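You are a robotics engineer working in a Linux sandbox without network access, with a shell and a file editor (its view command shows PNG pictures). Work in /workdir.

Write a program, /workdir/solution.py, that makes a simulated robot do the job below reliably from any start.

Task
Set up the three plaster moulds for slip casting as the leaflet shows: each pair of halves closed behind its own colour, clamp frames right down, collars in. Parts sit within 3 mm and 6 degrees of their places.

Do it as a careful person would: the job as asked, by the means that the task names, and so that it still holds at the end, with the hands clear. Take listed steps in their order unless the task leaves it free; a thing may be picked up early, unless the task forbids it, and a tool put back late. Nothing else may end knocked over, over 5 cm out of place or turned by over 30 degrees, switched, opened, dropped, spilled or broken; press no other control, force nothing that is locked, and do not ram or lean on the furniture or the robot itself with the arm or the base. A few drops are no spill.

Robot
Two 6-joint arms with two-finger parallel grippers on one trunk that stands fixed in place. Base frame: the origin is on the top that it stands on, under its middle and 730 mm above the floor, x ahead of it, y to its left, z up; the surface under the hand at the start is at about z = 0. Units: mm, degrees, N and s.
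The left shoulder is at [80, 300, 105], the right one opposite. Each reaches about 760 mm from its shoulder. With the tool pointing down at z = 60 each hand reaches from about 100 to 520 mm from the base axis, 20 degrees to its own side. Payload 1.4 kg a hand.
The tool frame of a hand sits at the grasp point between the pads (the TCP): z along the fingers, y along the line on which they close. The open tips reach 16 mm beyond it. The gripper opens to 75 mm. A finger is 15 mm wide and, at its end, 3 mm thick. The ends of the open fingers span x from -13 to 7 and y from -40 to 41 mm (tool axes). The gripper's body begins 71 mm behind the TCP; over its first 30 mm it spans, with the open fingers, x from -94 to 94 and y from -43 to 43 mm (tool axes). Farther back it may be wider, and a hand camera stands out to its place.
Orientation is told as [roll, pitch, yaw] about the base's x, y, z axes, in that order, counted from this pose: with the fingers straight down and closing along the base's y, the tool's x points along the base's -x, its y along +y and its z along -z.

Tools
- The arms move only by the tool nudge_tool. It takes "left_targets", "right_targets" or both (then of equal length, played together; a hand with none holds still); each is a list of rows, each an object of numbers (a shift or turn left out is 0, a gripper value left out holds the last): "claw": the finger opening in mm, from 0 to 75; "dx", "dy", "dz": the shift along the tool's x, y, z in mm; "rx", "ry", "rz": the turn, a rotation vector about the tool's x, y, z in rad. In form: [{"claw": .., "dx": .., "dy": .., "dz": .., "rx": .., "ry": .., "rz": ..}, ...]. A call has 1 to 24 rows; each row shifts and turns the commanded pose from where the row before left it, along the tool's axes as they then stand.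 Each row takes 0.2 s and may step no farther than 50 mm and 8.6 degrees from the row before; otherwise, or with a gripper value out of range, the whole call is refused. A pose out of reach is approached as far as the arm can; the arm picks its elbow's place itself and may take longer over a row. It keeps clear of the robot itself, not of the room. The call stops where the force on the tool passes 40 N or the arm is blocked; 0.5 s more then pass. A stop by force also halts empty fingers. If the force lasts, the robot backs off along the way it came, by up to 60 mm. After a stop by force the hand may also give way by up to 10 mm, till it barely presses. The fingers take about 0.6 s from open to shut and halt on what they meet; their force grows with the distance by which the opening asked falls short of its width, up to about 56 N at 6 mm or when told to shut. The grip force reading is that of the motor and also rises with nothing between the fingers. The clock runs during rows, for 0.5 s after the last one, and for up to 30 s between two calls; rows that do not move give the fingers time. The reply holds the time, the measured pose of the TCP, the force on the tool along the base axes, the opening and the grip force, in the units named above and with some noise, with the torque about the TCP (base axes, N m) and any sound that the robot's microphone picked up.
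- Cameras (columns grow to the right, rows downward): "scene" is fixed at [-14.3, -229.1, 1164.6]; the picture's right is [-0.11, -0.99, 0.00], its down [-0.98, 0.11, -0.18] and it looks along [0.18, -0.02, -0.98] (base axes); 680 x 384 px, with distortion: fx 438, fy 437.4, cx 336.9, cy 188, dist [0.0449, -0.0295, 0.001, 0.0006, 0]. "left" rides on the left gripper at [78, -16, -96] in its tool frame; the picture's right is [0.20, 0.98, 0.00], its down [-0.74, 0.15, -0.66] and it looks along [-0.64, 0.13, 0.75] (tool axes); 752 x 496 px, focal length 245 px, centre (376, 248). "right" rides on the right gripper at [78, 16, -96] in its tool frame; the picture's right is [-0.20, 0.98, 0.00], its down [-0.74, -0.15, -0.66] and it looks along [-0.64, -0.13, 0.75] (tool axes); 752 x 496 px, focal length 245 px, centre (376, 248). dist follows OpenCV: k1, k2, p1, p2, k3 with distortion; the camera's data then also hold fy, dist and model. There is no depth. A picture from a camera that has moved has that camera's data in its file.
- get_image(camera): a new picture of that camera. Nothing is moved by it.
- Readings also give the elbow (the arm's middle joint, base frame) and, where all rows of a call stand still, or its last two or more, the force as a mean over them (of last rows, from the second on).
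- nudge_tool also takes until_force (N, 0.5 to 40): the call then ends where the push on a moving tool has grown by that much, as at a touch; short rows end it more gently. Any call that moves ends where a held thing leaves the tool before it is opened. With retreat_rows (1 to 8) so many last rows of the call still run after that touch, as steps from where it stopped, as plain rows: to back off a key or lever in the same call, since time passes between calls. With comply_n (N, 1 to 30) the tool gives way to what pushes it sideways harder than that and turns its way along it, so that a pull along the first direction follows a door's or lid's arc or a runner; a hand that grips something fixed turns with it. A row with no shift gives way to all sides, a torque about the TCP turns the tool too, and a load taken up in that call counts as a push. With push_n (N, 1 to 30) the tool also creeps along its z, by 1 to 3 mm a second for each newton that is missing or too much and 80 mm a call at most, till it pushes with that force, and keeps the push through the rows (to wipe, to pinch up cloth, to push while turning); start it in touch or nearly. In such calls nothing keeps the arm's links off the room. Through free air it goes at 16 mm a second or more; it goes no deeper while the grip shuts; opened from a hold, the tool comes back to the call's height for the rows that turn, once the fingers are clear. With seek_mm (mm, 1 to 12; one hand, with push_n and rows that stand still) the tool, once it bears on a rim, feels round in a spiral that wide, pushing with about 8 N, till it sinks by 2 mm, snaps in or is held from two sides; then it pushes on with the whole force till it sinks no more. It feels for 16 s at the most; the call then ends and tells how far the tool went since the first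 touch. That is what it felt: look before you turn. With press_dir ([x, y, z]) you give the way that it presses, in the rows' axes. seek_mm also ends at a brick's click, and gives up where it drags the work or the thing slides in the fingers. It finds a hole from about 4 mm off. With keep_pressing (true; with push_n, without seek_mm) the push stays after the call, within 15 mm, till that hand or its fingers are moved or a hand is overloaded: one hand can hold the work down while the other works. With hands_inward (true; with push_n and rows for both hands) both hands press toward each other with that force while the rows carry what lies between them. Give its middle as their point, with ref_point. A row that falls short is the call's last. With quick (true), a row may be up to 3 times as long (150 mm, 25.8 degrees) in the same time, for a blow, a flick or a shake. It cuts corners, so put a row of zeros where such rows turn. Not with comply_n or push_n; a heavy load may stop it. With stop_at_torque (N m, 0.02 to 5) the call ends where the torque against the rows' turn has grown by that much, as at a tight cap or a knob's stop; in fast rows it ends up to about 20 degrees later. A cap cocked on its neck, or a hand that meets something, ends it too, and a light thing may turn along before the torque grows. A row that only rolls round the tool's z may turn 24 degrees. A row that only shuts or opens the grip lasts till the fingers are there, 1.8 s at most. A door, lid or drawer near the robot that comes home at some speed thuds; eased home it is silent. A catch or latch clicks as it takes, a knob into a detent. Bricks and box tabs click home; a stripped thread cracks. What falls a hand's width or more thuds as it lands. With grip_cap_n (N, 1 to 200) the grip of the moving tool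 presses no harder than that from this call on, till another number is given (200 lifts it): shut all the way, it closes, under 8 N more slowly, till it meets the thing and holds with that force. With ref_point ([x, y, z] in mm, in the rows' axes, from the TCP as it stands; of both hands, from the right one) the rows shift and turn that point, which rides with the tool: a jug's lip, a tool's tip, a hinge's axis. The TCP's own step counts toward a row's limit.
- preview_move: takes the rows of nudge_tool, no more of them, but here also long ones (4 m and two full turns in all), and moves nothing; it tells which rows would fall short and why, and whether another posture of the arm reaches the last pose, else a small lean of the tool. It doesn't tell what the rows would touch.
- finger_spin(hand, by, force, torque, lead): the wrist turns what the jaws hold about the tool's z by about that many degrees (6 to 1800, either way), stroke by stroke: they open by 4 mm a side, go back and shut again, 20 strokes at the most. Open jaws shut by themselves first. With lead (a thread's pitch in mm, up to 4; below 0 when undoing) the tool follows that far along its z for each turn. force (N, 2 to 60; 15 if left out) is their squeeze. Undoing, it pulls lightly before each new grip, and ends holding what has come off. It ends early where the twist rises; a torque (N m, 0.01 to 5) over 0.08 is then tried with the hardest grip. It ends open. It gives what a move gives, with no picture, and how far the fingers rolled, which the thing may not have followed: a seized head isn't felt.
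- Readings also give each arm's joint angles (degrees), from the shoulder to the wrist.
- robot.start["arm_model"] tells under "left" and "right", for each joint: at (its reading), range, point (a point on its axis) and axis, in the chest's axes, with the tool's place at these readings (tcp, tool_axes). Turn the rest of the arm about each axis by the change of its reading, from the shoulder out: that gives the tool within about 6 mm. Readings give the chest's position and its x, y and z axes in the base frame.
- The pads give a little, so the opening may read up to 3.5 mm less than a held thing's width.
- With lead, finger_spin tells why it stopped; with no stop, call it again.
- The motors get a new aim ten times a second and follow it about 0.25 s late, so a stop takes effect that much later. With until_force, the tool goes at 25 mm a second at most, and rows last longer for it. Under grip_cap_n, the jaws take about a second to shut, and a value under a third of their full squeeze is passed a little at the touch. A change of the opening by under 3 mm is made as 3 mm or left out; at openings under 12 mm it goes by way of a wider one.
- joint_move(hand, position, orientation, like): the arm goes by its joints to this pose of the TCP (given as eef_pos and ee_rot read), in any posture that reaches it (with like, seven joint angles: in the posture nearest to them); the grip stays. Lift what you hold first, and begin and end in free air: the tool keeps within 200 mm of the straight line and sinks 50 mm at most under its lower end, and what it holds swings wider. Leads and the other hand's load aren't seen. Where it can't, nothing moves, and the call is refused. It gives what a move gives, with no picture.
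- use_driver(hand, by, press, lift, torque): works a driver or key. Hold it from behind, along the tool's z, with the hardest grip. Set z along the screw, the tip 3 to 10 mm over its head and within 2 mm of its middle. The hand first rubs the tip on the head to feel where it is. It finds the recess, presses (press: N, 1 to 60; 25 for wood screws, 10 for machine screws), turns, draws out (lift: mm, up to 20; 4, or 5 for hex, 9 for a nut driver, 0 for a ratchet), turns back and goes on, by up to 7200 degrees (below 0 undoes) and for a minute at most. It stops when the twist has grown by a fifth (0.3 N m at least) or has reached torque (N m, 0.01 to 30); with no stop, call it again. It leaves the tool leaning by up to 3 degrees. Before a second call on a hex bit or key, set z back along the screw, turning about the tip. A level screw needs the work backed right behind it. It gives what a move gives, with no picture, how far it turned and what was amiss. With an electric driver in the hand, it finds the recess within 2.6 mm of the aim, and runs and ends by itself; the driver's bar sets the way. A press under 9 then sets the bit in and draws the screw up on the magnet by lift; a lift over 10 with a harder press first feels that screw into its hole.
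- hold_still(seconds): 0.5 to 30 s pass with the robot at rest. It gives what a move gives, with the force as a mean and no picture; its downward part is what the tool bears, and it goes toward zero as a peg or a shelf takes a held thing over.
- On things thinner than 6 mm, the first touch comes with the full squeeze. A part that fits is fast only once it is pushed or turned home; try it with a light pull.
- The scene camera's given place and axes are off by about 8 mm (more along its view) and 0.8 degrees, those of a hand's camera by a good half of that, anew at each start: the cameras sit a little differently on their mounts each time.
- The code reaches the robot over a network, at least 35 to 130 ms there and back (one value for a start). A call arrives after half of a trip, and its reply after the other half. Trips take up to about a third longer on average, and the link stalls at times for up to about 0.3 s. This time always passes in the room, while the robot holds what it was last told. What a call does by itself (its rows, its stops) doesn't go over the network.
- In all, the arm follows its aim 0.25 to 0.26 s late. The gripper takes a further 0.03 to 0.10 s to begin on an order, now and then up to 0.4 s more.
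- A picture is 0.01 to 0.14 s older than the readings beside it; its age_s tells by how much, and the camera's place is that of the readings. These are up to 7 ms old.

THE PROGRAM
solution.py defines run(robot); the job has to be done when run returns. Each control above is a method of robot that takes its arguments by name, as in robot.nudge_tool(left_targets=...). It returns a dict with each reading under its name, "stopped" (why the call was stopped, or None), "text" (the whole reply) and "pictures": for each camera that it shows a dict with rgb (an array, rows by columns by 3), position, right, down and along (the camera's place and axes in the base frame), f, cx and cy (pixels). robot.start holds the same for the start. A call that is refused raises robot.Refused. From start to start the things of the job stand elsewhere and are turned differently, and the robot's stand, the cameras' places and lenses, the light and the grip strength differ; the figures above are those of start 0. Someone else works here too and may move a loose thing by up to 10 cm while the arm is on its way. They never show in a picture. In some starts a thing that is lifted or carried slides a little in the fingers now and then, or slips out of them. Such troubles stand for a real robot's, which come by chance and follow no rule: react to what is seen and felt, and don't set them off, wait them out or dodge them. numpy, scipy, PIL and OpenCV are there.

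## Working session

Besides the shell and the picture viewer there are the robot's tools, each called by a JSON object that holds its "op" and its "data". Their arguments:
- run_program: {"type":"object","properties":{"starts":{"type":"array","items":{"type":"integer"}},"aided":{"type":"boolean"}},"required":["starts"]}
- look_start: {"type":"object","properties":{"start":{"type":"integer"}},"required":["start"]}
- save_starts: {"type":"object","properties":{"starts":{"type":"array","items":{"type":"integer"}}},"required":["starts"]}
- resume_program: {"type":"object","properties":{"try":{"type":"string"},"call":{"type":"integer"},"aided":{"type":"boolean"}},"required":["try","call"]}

Start 0 reads:
clock: 0.0
left_eef_pos: [397.4, 294.4, 118.2]
left_ee_rot: [-0.7, 0.7, 0.2]
left_contact_force: [0.1, 0.1, 0.0]
left_wrist_torque: [0.01, -0.03, 0.03]
left_grip_width: 75.0
left_finger_force: 0.0
left_joint angles: [0.5, 25.2, 0.0, 75.3, 80.1, 89.3, 0.7]
left_elbow: [193.1, 299.0, 344.0]
right_eef_pos: [398.0, -294.0, 124.7]
right_ee_rot: [0.6, 0.7, -0.3]
right_contact_force: [0.7, -0.3, -0.3]
right_wrist_torque: [0.03, 0.0, 0.01]
right_grip_width: 75.0
right_finger_force: 0.1
right_joint angles: [0.6, 25.5, 0.0, 73.5, 81.7, 89.4, 0.9]
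right_elbow: [194.0, -298.9, 343.0]
chest position: [-0.1, -0.0, 104.9]
chest axes: [[1.0, 0.0, 0.0], [0.0, 1.0, 0.0], [0.0, 0.0, 1.0]]
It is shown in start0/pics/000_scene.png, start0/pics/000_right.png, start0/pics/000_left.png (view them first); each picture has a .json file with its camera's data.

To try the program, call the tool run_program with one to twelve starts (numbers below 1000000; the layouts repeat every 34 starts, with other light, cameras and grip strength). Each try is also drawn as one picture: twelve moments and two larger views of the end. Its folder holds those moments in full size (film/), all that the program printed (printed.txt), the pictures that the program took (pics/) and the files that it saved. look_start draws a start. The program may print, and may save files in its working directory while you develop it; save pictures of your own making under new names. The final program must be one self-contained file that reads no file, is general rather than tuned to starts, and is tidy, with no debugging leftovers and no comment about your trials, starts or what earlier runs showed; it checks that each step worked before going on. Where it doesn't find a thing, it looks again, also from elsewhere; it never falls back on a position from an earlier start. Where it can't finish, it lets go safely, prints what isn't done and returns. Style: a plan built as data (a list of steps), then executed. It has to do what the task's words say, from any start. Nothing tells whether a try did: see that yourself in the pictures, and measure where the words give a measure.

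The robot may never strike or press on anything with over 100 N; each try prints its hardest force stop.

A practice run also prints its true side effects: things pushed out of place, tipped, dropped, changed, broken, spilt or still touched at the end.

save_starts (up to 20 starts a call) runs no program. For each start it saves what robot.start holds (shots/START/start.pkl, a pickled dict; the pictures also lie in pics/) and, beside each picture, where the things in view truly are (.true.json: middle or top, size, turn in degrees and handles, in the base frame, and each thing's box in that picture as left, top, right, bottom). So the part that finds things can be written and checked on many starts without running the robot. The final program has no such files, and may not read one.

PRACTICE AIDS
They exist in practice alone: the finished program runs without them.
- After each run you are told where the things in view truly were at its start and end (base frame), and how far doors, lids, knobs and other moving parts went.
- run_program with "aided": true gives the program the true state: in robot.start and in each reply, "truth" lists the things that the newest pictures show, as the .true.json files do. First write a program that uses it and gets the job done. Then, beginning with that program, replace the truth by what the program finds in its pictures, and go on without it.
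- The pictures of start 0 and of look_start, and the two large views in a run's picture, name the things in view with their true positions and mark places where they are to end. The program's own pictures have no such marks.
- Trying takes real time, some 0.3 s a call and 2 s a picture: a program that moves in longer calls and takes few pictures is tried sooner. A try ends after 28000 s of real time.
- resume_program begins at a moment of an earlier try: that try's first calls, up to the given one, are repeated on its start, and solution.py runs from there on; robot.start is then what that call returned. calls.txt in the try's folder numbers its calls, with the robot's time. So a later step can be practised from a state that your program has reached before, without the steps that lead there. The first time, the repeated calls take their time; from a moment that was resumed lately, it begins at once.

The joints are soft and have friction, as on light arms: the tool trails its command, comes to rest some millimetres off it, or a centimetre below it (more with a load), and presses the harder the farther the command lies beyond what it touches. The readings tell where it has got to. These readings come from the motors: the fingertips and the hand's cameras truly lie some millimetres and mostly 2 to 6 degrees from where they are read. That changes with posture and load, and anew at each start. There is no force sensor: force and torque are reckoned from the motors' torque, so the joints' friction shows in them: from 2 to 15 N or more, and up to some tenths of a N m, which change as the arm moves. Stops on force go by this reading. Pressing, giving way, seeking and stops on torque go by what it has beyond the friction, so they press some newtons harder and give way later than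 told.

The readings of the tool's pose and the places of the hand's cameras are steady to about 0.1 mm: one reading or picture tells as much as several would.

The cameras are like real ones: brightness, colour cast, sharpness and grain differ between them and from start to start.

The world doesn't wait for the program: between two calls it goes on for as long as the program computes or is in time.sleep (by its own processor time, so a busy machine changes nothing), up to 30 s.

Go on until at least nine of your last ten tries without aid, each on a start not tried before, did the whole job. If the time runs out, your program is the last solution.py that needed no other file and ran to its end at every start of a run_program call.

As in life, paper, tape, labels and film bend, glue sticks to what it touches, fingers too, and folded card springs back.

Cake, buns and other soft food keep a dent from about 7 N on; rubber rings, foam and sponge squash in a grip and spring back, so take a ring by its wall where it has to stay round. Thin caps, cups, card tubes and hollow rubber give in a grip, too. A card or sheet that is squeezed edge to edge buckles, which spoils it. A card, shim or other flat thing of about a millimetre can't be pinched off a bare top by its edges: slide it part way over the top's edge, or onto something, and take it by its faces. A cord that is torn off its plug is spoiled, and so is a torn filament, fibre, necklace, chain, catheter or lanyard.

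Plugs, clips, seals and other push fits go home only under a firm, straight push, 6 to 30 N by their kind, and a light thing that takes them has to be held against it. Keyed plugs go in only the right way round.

```bash
cd /workdir && ls -laR . | head -50 && cat start0/pics/*.json; nproc; free -g; python3 -V
```

```text
.:
total 16
drwxr-xr-x  4 agent agent 4096 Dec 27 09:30 .
drwxr-xr-x 22 root  root  4096 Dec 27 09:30 ..
drwxr-xr-x  2 agent agent 4096 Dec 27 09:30 pics
drwxr-xr-x  3 agent agent 4096 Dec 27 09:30 start0

./pics:
total 8
drwxr-xr-x 2 agent agent 4096 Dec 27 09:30 .
drwxr-xr-x 4 agent agent 4096 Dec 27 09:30 ..

./start0:
total 12
drwxr-xr-x 3 agent agent 4096 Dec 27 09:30 .
drwxr-xr-x 4 agent agent 4096 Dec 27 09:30 ..
drwxr-xr-x 2 agent agent 4096 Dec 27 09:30 pics

./start0/pics:
total 1344
drwxr-xr-x 2 agent agent   4096 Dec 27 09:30 .
drwxr-xr-x 3 agent agent   4096 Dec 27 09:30 ..
-rw-r--r-- 1 agent agent    195 Jan  1  1970 000_left.json
-rw-r--r-- 1 agent agent 427720 Jan  1  1970 000_left.png
-rw-r--r-- 1 agent agent    196 Jan  1  1970 000_right.json
-rw-r--r-- 1 agent agent 573541 Jan  1  1970 000_right.png
-rw-r--r-- 1 agent agent    275 Jan  1  1970 000_scene.json
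-rw-r--r-- 1 agent agent 346406 Jan  1  1970 000_scene.png
{"position": [321.4, 279.5, 214.1], "right": [-0.2062, 0.9785, -0.0089], "down": [0.7463, 0.163, 0.6453], "along": [0.6329, 0.1264, -0.7639], "f": 244.6, "cx": 376.0, "cy": 248.0, "age_s": 0.094}{"position": [321.2, -278.2, 222.1], "right": [0.2078, 0.9781, 0.0078], "down": [0.746, -0.1636, 0.6456], "along": [0.6328, -0.1284, -0.7636], "f": 244.6, "cx": 376.0, "cy": 248.0, "age_s": 0.081}{"position": [-14.3, -229.1, 1164.6], "right": [-0.1142, -0.9935, 0.0], "down": [-0.9775, 0.1124, -0.1787], "along": [0.1775, -0.0204, -0.9839], "f": 438.0, "cx": 336.9, "cy": 188.0, "fy": 437.4, "dist": [0.0449, -0.0295, 0.001, 0.0006, 0], "model": "radial", "age_s": 0.076}2
               total        used        free      shared  buff/cache   available
Mem:               3           0           3           0           0           3
Swap:              0           0           0
Python 3.13.15
```

View /workdir/start0/pics/000_scene.png

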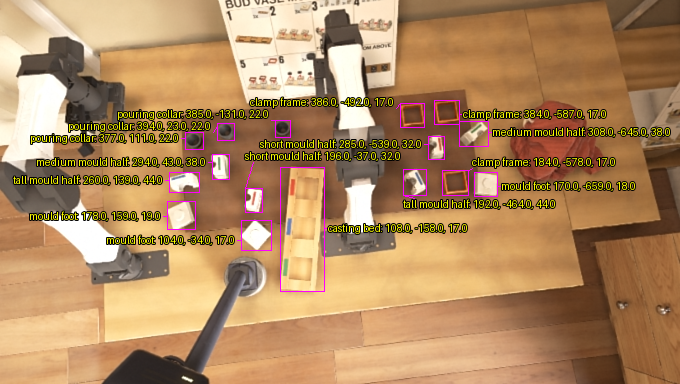

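View /workdir/start0/pics/000_left.png

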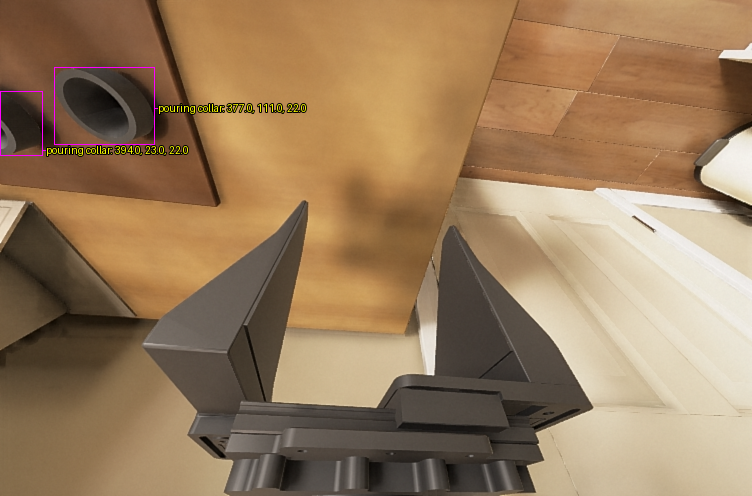

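View /workdir/start0/pics/000_right.png

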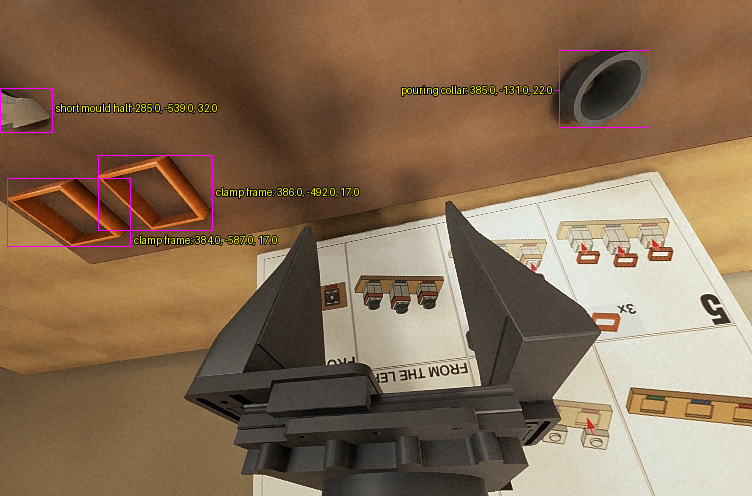

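{"op": "save_starts", "data": {"starts": [0,1,2,3,4,5,6,7,8,9,10,11,12,13,14,15,16,17,18,19]}}

```text
shots/0: start.pkl, pics/000_scene.true.json, pics/000_right.true.json, pics/000_left.true.json
shots/1: start.pkl, pics/000_scene.true.json, pics/000_right.true.json, pics/000_left.true.json
shots/2: start.pkl, pics/000_scene.true.json, pics/000_right.true.json, pics/000_left.true.json
shots/3: start.pkl, pics/000_scene.true.json, pics/000_right.true.json, pics/000_left.true.json
shots/4: start.pkl, pics/000_scene.true.json, pics/000_right.true.json, pics/000_left.true.json
shots/5: start.pkl, pics/000_scene.true.json, pics/000_right.true.json, pics/000_left.true.json
shots/6: start.pkl, pics/000_scene.true.json, pics/000_right.true.json, pics/000_left.true.json
shots/7: start.pkl, pics/000_scene.true.json, pics/000_right.true.json, pics/000_left.true.json
shots/8: start.pkl, pics/000_scene.true.json, pics/000_right.true.json, pics/000_left.true.json
shots/9: start.pkl, pics/000_scene.true.json, pics/000_right.true.json, pics/000_left.true.json
shots/10: start.pkl, pics/000_scene.true.json, pics/000_right.true.json, pics/000_left.true.json
shots/11: start.pkl, pics/000_scene.true.json, pics/000_right.true.json, pics/000_left.true.json
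shots/12: start.pkl, pics/000_scene.true.json, pics/000_right.true.json, pics/000_left.true.json
shots/13: start.pkl, pics/000_scene.true.json, pics/000_right.true.json, pics/000_left.true.json
shots/14: start.pkl, pics/000_scene.true.json, pics/000_right.true.json, pics/000_left.true.json
shots/15: start.pkl, pics/000_scene.true.json, pics/000_right.true.json, pics/000_left.true.json
shots/16: start.pkl, pics/000_scene.true.json, pics/000_right.true.json, pics/000_left.true.json
shots/17: start.pkl, pics/000_scene.true.json, pics/000_right.true.json, pics/000_left.true.json
shots/18: start.pkl, pics/000_scene.true.json, pics/000_right.true.json, pics/000_left.true.json
shots/19: start.pkl, pics/000_scene.true.json, pics/000_right.true.json, pics/000_left.true.json
```

{"op": "look_start", "data": {"start": 1}}

```text
clock: 0.0
left_eef_pos: [397.9, 294.3, 117.7]
left_ee_rot: [-0.6, 0.7, 0.2]
left_contact_force: [-0.5, 0.2, -0.2]
left_wrist_torque: [-0.03, -0.02, 0.0]
left_grip_width: 74.9
left_finger_force: 0.0
left_joint angles: [0.6, 25.3, 0.0, 75.4, 80.0, 89.4, 0.8]
left_elbow: [192.9, 298.9, 344.0]
right_eef_pos: [397.8, -294.2, 124.5]
right_ee_rot: [0.7, 0.7, -0.3]
right_contact_force: [0.7, 0.3, -0.8]
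right_wrist_torque: [0.03, 0.02, 0.03]
right_grip_width: 74.9
right_finger_force: 0.1
right_joint angles: [0.5, 25.5, 0.0, 73.6, 81.7, 89.3, 0.8]
right_elbow: [193.9, -299.0, 343.1]
chest position: [0.1, -0.2, 105.1]
chest axes: [[1.0, 0.0, 0.0], [0.0, 1.0, 0.0], [0.0, 0.0, 1.0]]
pictures: runs/002_start1/pics/000_scene.png, runs/002_start1/pics/000_right.png, runs/002_start1/pics/000_left.png
```

```bash
cd /workdir && ls -R shots/0 runs; cat shots/0/pics/000_scene.true.json; echo; python3 -c "
import pickle
s=pickle.load(open('shots/0/start.pkl','rb'))
for k,v in s.items():
    if k=='pictures':
        for c,p in v.items():
            print(c,{a:(b.shape if hasattr(b,'shape') and b.ndim>1 else b) for a,b in p.items()})
    else: print(k,v)
"; pip list 2>/dev/null
```

```text
runs:
002_start1

runs/002_start1:
pics

runs/002_start1/pics:
000_left.json
000_left.png
000_right.json
000_right.png
000_scene.json
000_scene.png

shots/0:
pics
start.pkl

shots/0/pics:
000_left.json
000_left.png
000_left.true.json
000_right.json
000_right.png
000_right.true.json
000_scene.json
000_scene.png
000_scene.true.json
{"time_s": 0.0, "things": [{"name": "casting bed", "centre": [108.0, -158.0, 17.0], "size": [320.0, 90.0, 18.0], "yaw": 169.0, "tilt": 3, "foot_top_z": [0.0, 34.0], "box": [280, 167, 324, 291]}, {"name": "mould foot", "centre": [104.0, -34.0, 17.0], "size": [56.0, 56.0, 23.0], "yaw": 43.0, "tilt": 8, "foot_top_z": [0.0, 34.0], "box": [241, 220, 271, 250]}, {"name": "short mould half", "centre": [196.0, -37.0, 32.0], "size": [31.0, 56.0, 46.0], "yaw": -105.0, "tilt": 0, "foot_top_z": [9.0, 55.0], "box": [245, 188, 262, 212]}, {"name": "short mould half", "centre": [285.0, -539.0, 32.0], "size": [31.0, 56.0, 46.0], "yaw": -91.0, "tilt": 0, "foot_top_z": [9.0, 55.0], "box":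 [428, 136, 444, 159]}, {"name": "clamp frame", "centre": [184.0, -578.0, 17.0], "size": [58.0, 58.0, 16.0], "yaw": -91.0, "tilt": 0, "foot_top_z": [9.0, 25.0], "box": [442, 170, 468, 195]}, {"name": "pouring collar", "centre": [385.0, -131.0, 22.0], "size": [42.0, 42.0, 26.0], "yaw": 4.0, "tilt": 0, "foot_top_z": [9.0, 35.0], "box": [275, 120, 290, 137]}, {"name": "mould foot", "centre": [170.0, -659.0, 18.0], "size": [56.0, 56.0, 23.0], "yaw": 78.0, "tilt": 12, "foot_top_z": [0.0, 37.0], "box": [474, 172, 497, 196]}, {"name": "tall mould half", "centre": [192.0, -464.0, 44.0], "size": [31.0, 56.0, 70.0], "yaw": -72.0, "tilt": 0, "foot_top_z": [9.0, 79.0], "box": [403, 169, 426, 195]}, {"name": "tall mould half", "centre": [260.0, 139.0, 44.0], "size": [31.0, 56.0, 70.0], "yaw": 10.0, "tilt": 0, "foot_top_z": [9.0, 79.0], "box": [169, 172, 199, 192]}, {"name": "clamp frame", "centre": [386.0, -492.0, 17.0], "size": [58.0, 58.0, 16.0], "yaw": -91.0, "tilt": 0, "foot_top_z": [9.0, 25.0], "box": [400, 103, 424, 127]}, {"name": "pouring collar", "centre": [394.0, 23.0, 22.0], "size": [42.0, 42.0, 26.0], "yaw": -91.0, "tilt": 0, "foot_top_z": [9.0, 35.0], "box": [217, 123, 234, 140]}, {"name": "mould foot", "centre": [178.0, 159.0, 19.0], "size": [56.0, 56.0, 23.0], "yaw": 15.0, "tilt": 13, "foot_top_z": [0.0, 38.0], "box": [167, 201, 195, 229]}, {"name": "medium mould half", "centre": [308.0, -645.0, 38.0], "size": [31.0, 56.0, 58.0], "yaw": 33.0, "tilt": 0, "foot_top_z": [9.0, 67.0], "box": [459, 121, 488, 146]}, {"name": "medium mould half", "centre": [294.0, 43.0, 38.0], "size": [31.0, 56.0, 58.0], "yaw": -91.0, "tilt": 0, "foot_top_z": [9.0, 67.0], "box": [212, 154, 229, 179]}, {"name": "clamp frame", "centre": [384.0, -587.0, 17.0], "size": [58.0, 58.0, 16.0], "yaw": -91.0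, "tilt": 0, "foot_top_z": [9.0, 25.0], "box": [434, 100, 459, 124]}, {"name": "pouring collar", "centre": [377.0, 111.0, 22.0], "size": [42.0, 42.0, 26.0], "yaw": -68.0, "tilt": 0, "foot_top_z": [9.0, 35.0], "box": [185, 132, 203, 149]}]}
stopped None
text clock: 0.0
left_eef_pos: [397.4, 294.4, 118.2]
left_ee_rot: [-0.7, 0.7, 0.2]
left_contact_force: [0.1, 0.1, 0.0]
left_wrist_torque: [0.01, -0.03, 0.03]
left_grip_width: 75.0
left_finger_force: 0.0
left_joint angles: [0.5, 25.2, 0.0, 75.3, 80.1, 89.3, 0.7]
left_elbow: [193.1, 299.0, 344.0]
right_eef_pos: [398.0, -294.0, 124.7]
right_ee_rot: [0.6, 0.7, -0.3]
right_contact_force: [0.7, -0.3, -0.3]
right_wrist_torque: [0.03, 0.0, 0.01]
right_grip_width: 75.0
right_finger_force: 0.1
right_joint angles: [0.6, 25.5, 0.0, 73.5, 81.7, 89.4, 0.9]
right_elbow: [194.0, -298.9, 343.0]
chest position: [-0.1, -0.0, 104.9]
chest axes: [[1.0, 0.0, 0.0], [0.0, 1.0, 0.0], [0.0, 0.0, 1.0]]
clock 0.0
left_eef_pos [397.4, 294.4, 118.2]
left_ee_rot [-0.7, 0.7, 0.2]
left_contact_force [0.1, 0.1, 0.0]
left_wrist_torque [0.01, -0.03, 0.03]
left_grip_width 75.0
left_finger_force 0.0
left_joint angles [0.5, 25.2, 0.0, 75.3, 80.1, 89.3, 0.7]
left_elbow [193.1, 299.0, 344.0]
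right_eef_pos [398.0, -294.0, 124.7]
right_ee_rot [0.6, 0.7, -0.3]
right_contact_force [0.7, -0.3, -0.3]
right_wrist_torque [0.03, 0.0, 0.01]
right_grip_width 75.0
right_finger_force 0.1
right_joint angles [0.6, 25.5, 0.0, 73.5, 81.7, 89.4, 0.9]
right_elbow [194.0, -298.9, 343.0]
chest position [-0.1, -0.0, 104.9]
chest axes [[1.0, 0.0, 0.0], [0.0, 1.0, 0.0], [0.0, 0.0, 1.0]]
scene {'position': array([ -14.3, -229.1, 1164.6]), 'right': array([-0.1142, -0.9935,  0.    ]), 'down': array([-0.9775,  0.1124, -0.1787]), 'along': array([ 0.1775, -0.0204, -0.9839]), 'f': 438.0, 'cx': 336.9, 'cy': 188.0, 'fy': 437.4, 'dist': array([ 0.0449, -0.0295,  0.001 ,  0.0006,  0.    ]), 'model': 'radial', 'age_s': 0.076, 'rgb': (384, 680, 3)}
right {'position': array([ 321.2, -278.2,  222.1]), 'right': array([0.2078, 0.9781, 0.0078]), 'down': array([ 0.746 , -0.1636,  0.6456]), 'along': array([ 0.6328, -0.1284, -0.7636]), 'f': 244.6, 'cx': 376.0, 'cy': 248.0, 'age_s': 0.081, 'rgb': (496, 752, 3)}
left {'position': array([321.4, 279.5, 214.1]), 'right': array([-0.2062,  0.9785, -0.0089]), 'down': array([0.7463, 0.163 , 0.6453]), 'along': array([ 0.6329,  0.1264, -0.7639]), 'f': 244.6, 'cx': 376.0, 'cy': 248.0, 'age_s': 0.094, 'rgb': (496, 752, 3)}
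arm_model {'left': {'at': [0.52, 25.25, 0.0, 75.34, 80.12, 89.32, 0.72], 'range': [[-148.0, 173.0], [-88.0, 118.0], [0.0, 0.0], [2.0, 175.0], [-88.0, 88.0], [2.0, 178.0], [-118.0, 118.0]], 'point': [[60.0, 300.0, -40.9], [80.0, 299.8, 0.0], [80.0, 299.8, 0.0], [192.6, 298.8, 238.8], [444.4, 296.5, 252.8], [483.0, 296.2, 178.3], [443.1, 296.1, 143.5]], 'axis': [[0.0, 0.0, -1.0], [0.0091, 1.0, 0.0], [0.0, 0.0, 0.0], [0.0091, 1.0, 0.0], [0.0091, 1.0, 0.0], [0.9999, -0.0091, -0.0122], [0.0123, 0.0118, 0.9999]], 'slides': [False, False, False, False, False, False, False], 'tcp': [397.5, 294.4, 13.1], 'tool_axes': [[-0.9999, -0.0035, 0.0123], [-0.0037, 0.9999, -0.0117], [-0.0123, -0.0118, -0.9999]]}, 'right': {'at': [0.59, 25.5, 0.0, 73.46, 81.74, 89.36, 0.87], 'range': [[-148.0, 173.0], [-88.0, 118.0], [0.0, 0.0], [2.0, 175.0], [-88.0, 88.0], [2.0, 178.0], [-118.0, 118.0]], 'point': [[60.0, -300.0, -40.9], [80.0, -299.8, 0.0], [80.0, -299.8, 0.0], [193.6, -298.6, 238.3], [445.0, -296.0, 259.5], [483.6, -295.7, 185.0], [443.6, -295.7, 150.2]], 'axis': [[0.0, 0.0, 1.0], [-0.0103, 0.9999, 0.0], [0.0, 0.0, 0.0], [-0.0103, 0.9999, 0.0], [-0.0103, 0.9999, 0.0], [-0.9999, -0.0103, 0.0121], [-0.0122, 0.011, -0.9999]], 'slides': [False, False, False, False, False, False, False], 'tcp': [398.1, -294.0, 19.7], 'tool_axes': [[-0.9999, 0.005, 0.0122], [0.0051, 0.9999, 0.011], [-0.0122, 0.011, -0.9999]]}}
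```

View /workdir/runs/002_start1/pics/000_scene.png

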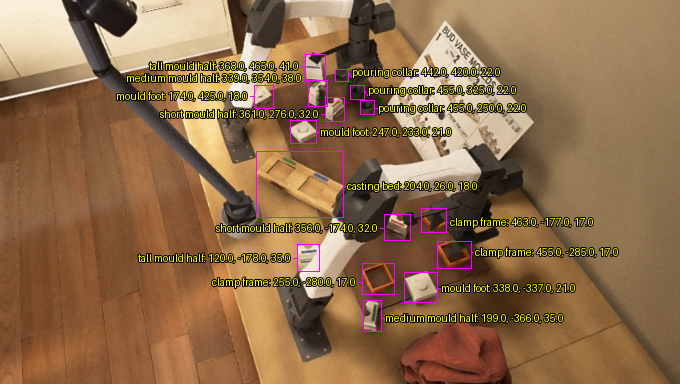

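{"op": "save_starts", "data": {"starts": [20,21,22,23,24,25,26,27,28,29,30,31,32,33,34,35]}}

```text
shots/20: start.pkl, pics/000_scene.true.json, pics/000_right.true.json, pics/000_left.true.json
shots/21: start.pkl, pics/000_scene.true.json, pics/000_right.true.json, pics/000_left.true.json
shots/22: start.pkl, pics/000_scene.true.json, pics/000_right.true.json, pics/000_left.true.json
shots/23: start.pkl, pics/000_scene.true.json, pics/000_right.true.json, pics/000_left.true.json
shots/24: start.pkl, pics/000_scene.true.json, pics/000_right.true.json, pics/000_left.true.json
shots/25: start.pkl, pics/000_scene.true.json, pics/000_right.true.json, pics/000_left.true.json
shots/26: start.pkl, pics/000_scene.true.json, pics/000_right.true.json, pics/000_left.true.json
shots/27: start.pkl, pics/000_scene.true.json, pics/000_right.true.json, pics/000_left.true.json
shots/28: start.pkl, pics/000_scene.true.json, pics/000_right.true.json, pics/000_left.true.json
shots/29: start.pkl, pics/000_scene.true.json, pics/000_right.true.json, pics/000_left.true.json
shots/30: start.pkl, pics/000_scene.true.json, pics/000_right.true.json, pics/000_left.true.json
shots/31: start.pkl, pics/000_scene.true.json, pics/000_right.true.json, pics/000_left.true.json
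shots/32: start.pkl, pics/000_scene.true.json, pics/000_right.true.json, pics/000_left.true.json
shots/33: start.pkl, pics/000_scene.true.json, pics/000_right.true.json, pics/000_left.true.json
shots/34: start.pkl, pics/000_scene.true.json, pics/000_right.true.json, pics/000_left.true.json
shots/35: start.pkl, pics/000_scene.true.json, pics/000_right.true.json, pics/000_left.true.json
```

```bash
cd /workdir && mkdir -p v && cat > sheet.py <<'E'
import pickle,sys,numpy as np,cv2
from PIL import Image
ims=[]
for i in range(36):
    s=pickle.load(open(f'shots/{i}/start.pkl','rb'))
    im=s['scene']['rgb'].copy()
    im=cv2.resize(im,(680,384))
    cv2.putText(im,str(i),(5,25),0,0.9,(255,0,0),2)
    ims.append(im)
    print(i,s['scene']['rgb'].shape,s['scene']['position'],s['scene']['along'],s['scene']['f'],s['left']['f'],s['left']['rgb'].shape, s['left_eef_pos'], s['right_eef_pos'], s['chest position'])
for k in range(6):
    a=ims[k*6:k*6+6]
    Image.fromarray(np.vstack([np.hstack(a[j*2:j*2+2]) for j in range(3)])).save(f'v/sheet{k}.png')
E
python3 sheet.py
```

```text
Traceback (most recent call last):
  File "/workdir/sheet.py", line 6, in <module>
    im=s['scene']['rgb'].copy()
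       ~^^^^^^^^^
KeyError: 'scene'
```

```bash
cd /workdir && sed -i "s/s\['scene'\]/s['pictures']['scene']/g; s/s\['left'\]/s['pictures']['left']/g" sheet.py && python3 sheet.py
```

```text
0 (384, 680, 3) [ -14.3 -229.1 1164.6] [ 0.1775 -0.0204 -0.9839] 438.0 244.6 (496, 752, 3) [397.4, 294.4, 118.2] [398.0, -294.0, 124.7] [-0.1, -0.0, 104.9]
1 (384, 680, 3) [ -65.8 -792.6 1130. ] [ 0.2313  0.5704 -0.7881] 519.4 244.6 (496, 752, 3) [397.9, 294.3, 117.7] [397.8, -294.2, 124.5] [0.1, -0.2, 105.1]
2 (384, 680, 3) [ -76.3  768.3 1182.3] [ 0.2648 -0.5386 -0.7999] 519.4 244.6 (496, 752, 3) [397.9, 294.3, 113.7] [398.4, -294.9, 121.5] [-0.1, -0.0, 105.1]
3 (384, 680, 3) [ -204.1 -1119.1  1227.3] [ 0.2632  0.6968 -0.6672] 519.4 244.6 (496, 752, 3) [217.8, 509.7, 116.2] [397.5, -294.9, 124.8] [0.1, 0.0, 104.9]
4 (384, 680, 3) [-172.1 -954.6  961. ] [ 0.2917  0.7071 -0.6442] 519.4 244.6 (496, 752, 3) [397.4, 293.9, 111.8] [397.8, -294.9, 125.0] [0.1, 0.0, 105.1]
5 (384, 680, 3) [ -28.1 -602.9  827.8] [ 0.3045  0.5501 -0.7776] 439.4 244.6 (496, 752, 3) [397.4, 294.8, 113.7] [397.5, -294.9, 125.0] [-0.1, 0.0, 104.9]
6 (384, 680, 3) [  -53.  -1222.    533.9] [ 0.259   0.895  -0.3632] 519.4 244.6 (496, 752, 3) [398.6, 295.2, 114.1] [398.4, -295.4, 121.6] [-0.1, -0.1, 105.2]
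7 (384, 680, 3) [-426.  -847.1 1486.9] [ 0.4066  0.4411 -0.8001] 519.4 244.6 (496, 752, 3) [397.8, 294.0, 114.5] [398.3, -294.9, 121.9] [-0.1, -0.1, 105.0]
8 (384, 680, 3) [-497.2 -775.3 1467.6] [ 0.4174  0.4424 -0.7938] 519.4 244.6 (496, 752, 3) [395.3, 294.4, 119.3] [398.3, -294.9, 124.5] [-0.1, 0.0, 104.9]
9 (384, 680, 3) [-461.2 -918.2 1379.6] [ 0.4399  0.4923 -0.7511] 519.4 244.6 (496, 752, 3) [397.0, 294.4, 114.5] [397.3, -294.5, 121.7] [0.2, -0.1, 104.9]
10 (384, 680, 3) [ -488.5 -1051.   1313.2] [ 0.453   0.5512 -0.7007] 519.4 244.6 (496, 752, 3) [397.2, 293.3, 114.6] [397.7, -294.6, 121.7] [0.1, 0.1, 105.0]
11 (384, 680, 3) [-267.1  922.2 1450.9] [ 0.3102 -0.529  -0.7899] 519.4 244.6 (496, 752, 3) [397.8, 294.0, 114.5] [398.0, -294.5, 121.9] [-0.1, 0.0, 104.9]
12 (384, 680, 3) [-515.7 -927.1 1412.5] [ 0.4603  0.4753 -0.7498] 519.4 244.6 (496, 752, 3) [398.0, 294.5, 114.8] [397.9, -294.6, 122.6] [0.0, -0.0, 105.0]
13 (384, 680, 3) [-120.6 -837.2  936.6] [ 0.2966  0.689  -0.6613] 519.4 244.6 (496, 752, 3) [397.7, 295.1, 118.1] [397.6, -294.2, 124.9] [-0.1, 0.1, 105.1]
14 (384, 680, 3) [ -75.7 -317.5 1464.8] [ 0.2595  0.0623 -0.9637] 519.4 244.6 (496, 752, 3) [397.7, 294.4, 115.4] [398.6, -294.5, 123.0] [0.0, 0.0, 105.1]
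15 (384, 680, 3) [-155.1 -220.4  962.6] [ 0.4349  0.2695 -0.8592] 437.8 244.6 (496, 752, 3) [223.1, 505.6, 113.2] [397.7, -295.4, 122.1] [-0.1, -0.1, 104.9]
16 (384, 680, 3) [ -453.  -1097.2  1208.3] [ 0.4128  0.6384 -0.6496] 519.4 244.6 (496, 752, 3) [397.6, 294.6, 114.4] [398.4, -295.0, 121.8] [-0.0, -0.0, 105.0]
17 (384, 680, 3) [-166.2 -461.1  813.9] [ 0.4506  0.5082 -0.7339] 460.5 244.6 (496, 752, 3) [232.8, 499.3, 112.8] [398.4, -294.3, 121.8] [0.1, -0.0, 104.9]
18 (384, 680, 3) [ -95.1 -312.6  959.6] [ 0.3549  0.3707 -0.8583] 410.7 244.6 (496, 752, 3) [273.2, 584.7, 96.9] [397.9, -294.7, 122.4] [-0.1, -0.0, 105.0]
19 (384, 680, 3) [-43.2 585.8 843.9] [ 0.357  -0.5293 -0.7697] 390.3 244.6 (496, 752, 3) [397.7, 294.3, 114.3] [398.5, -295.0, 121.9] [0.1, 0.2, 105.2]
20 (384, 680, 3) [ -58.8 -840.9 1196. ] [ 0.253   0.5409 -0.8022] 519.4 244.6 (496, 752, 3) [398.1, 295.1, 118.2] [398.0, -294.6, 125.0] [-0.0, 0.1, 104.9]
21 (384, 680, 3) [-135.3 1339.8  452.5] [ 0.3183 -0.9061 -0.2786] 519.4 244.6 (496, 752, 3) [397.7, 294.3, 114.9] [398.3, -294.7, 122.7] [0.1, -0.0, 105.1]
22 (384, 680, 3) [ -22.  -362.2  941.2] [ 0.2716  0.3614 -0.892 ] 374.6 244.6 (496, 752, 3) [396.2, 293.6, 119.7] [397.8, -295.1, 122.1] [-0.1, -0.1, 104.8]
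23 (384, 680, 3) [ -31.7 -632.4  909.5] [ 0.2675  0.526  -0.8073] 469.8 244.6 (496, 752, 3) [397.5, 294.2, 115.5] [397.9, -294.8, 122.4] [-0.2, -0.2, 104.9]
24 (384, 680, 3) [-317.1 1119.7 1213.4] [ 0.3367 -0.689  -0.6418] 519.4 244.6 (496, 752, 3) [397.7, 294.7, 116.1] [397.8, -293.8, 124.0] [-0.1, -0.1, 105.0]
25 (384, 680, 3) [-524.2  741.9  856.8] [ 0.6326 -0.5296 -0.5651] 519.4 244.6 (496, 752, 3) [397.0, 294.3, 114.7] [398.3, -295.3, 121.9] [-0.2, 0.0, 104.9]
26 (384, 680, 3) [ -389.7 -1053.3  1239.3] [ 0.3986  0.6333 -0.6633] 519.4 244.6 (496, 752, 3) [397.5, 293.8, 114.3] [398.0, -294.8, 121.9] [0.0, 0.0, 105.1]
27 (384, 680, 3) [ -252.6 -1196.   1171.4] [ 0.2898  0.7142 -0.6371] 519.4 244.6 (496, 752, 3) [398.1, 294.3, 116.5] [398.0, -295.2, 123.3] [-0.1, 0.1, 105.0]
28 (384, 680, 3) [ -319.3 -1085.9  1384.6] [ 0.3284  0.6023 -0.7276] 519.4 244.6 (496, 752, 3) [398.0, 293.7, 125.4] [397.6, -294.2, 118.2] [0.1, 0.0, 105.0]
29 (384, 680, 3) [ -327.  -1153.2  1123.5] [ 0.3594  0.7144 -0.6004] 519.4 244.6 (496, 752, 3) [250.6, 483.6, 121.8] [397.7, -294.5, 115.1] [0.1, 0.1, 105.1]
30 (384, 680, 3) [  59. -253. 1180.] [ 0.0782 -0.0069 -0.9969] 376.5 244.6 (496, 752, 3) [397.3, 294.4, 114.5] [398.1, -295.0, 122.3] [0.1, -0.2, 105.1]
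31 (384, 680, 3) [-272.4 -977.9 1353.4] [ 0.3167  0.5893 -0.7432] 519.4 244.6 (496, 752, 3) [397.8, 294.4, 119.3] [398.4, -295.3, 125.4] [0.1, 0.1, 105.0]
32 (384, 680, 3) [-401.8 -751.  1573.5] [ 0.3936  0.3636 -0.8443] 519.4 244.6 (496, 752, 3) [397.5, 294.1, 106.2] [397.7, -294.7, 122.2] [-0.0, 0.1, 105.1]
33 (384, 680, 3) [-485.4 -983.1 1235.9] [ 0.4393  0.5941 -0.6739] 519.4 244.6 (496, 752, 3) [397.2, 294.0, 105.8] [397.9, -294.6, 123.0] [0.1, 0.0, 104.9]
34 (384, 680, 3) [-891.4  823.3 1116.5] [ 0.6392 -0.5487 -0.5389] 519.4 244.6 (496, 752, 3) [397.3, 294.5, 118.2] [398.0, -294.0, 124.6] [-0.1, -0.1, 104.8]
35 (384, 680, 3) [-290.1  672.   671.2] [ 0.5162 -0.6133 -0.5978] 453.7 244.6 (496, 752, 3) [397.7, 294.2, 117.6] [398.0, -294.1, 124.4] [-0.1, -0.2, 105.1]
```

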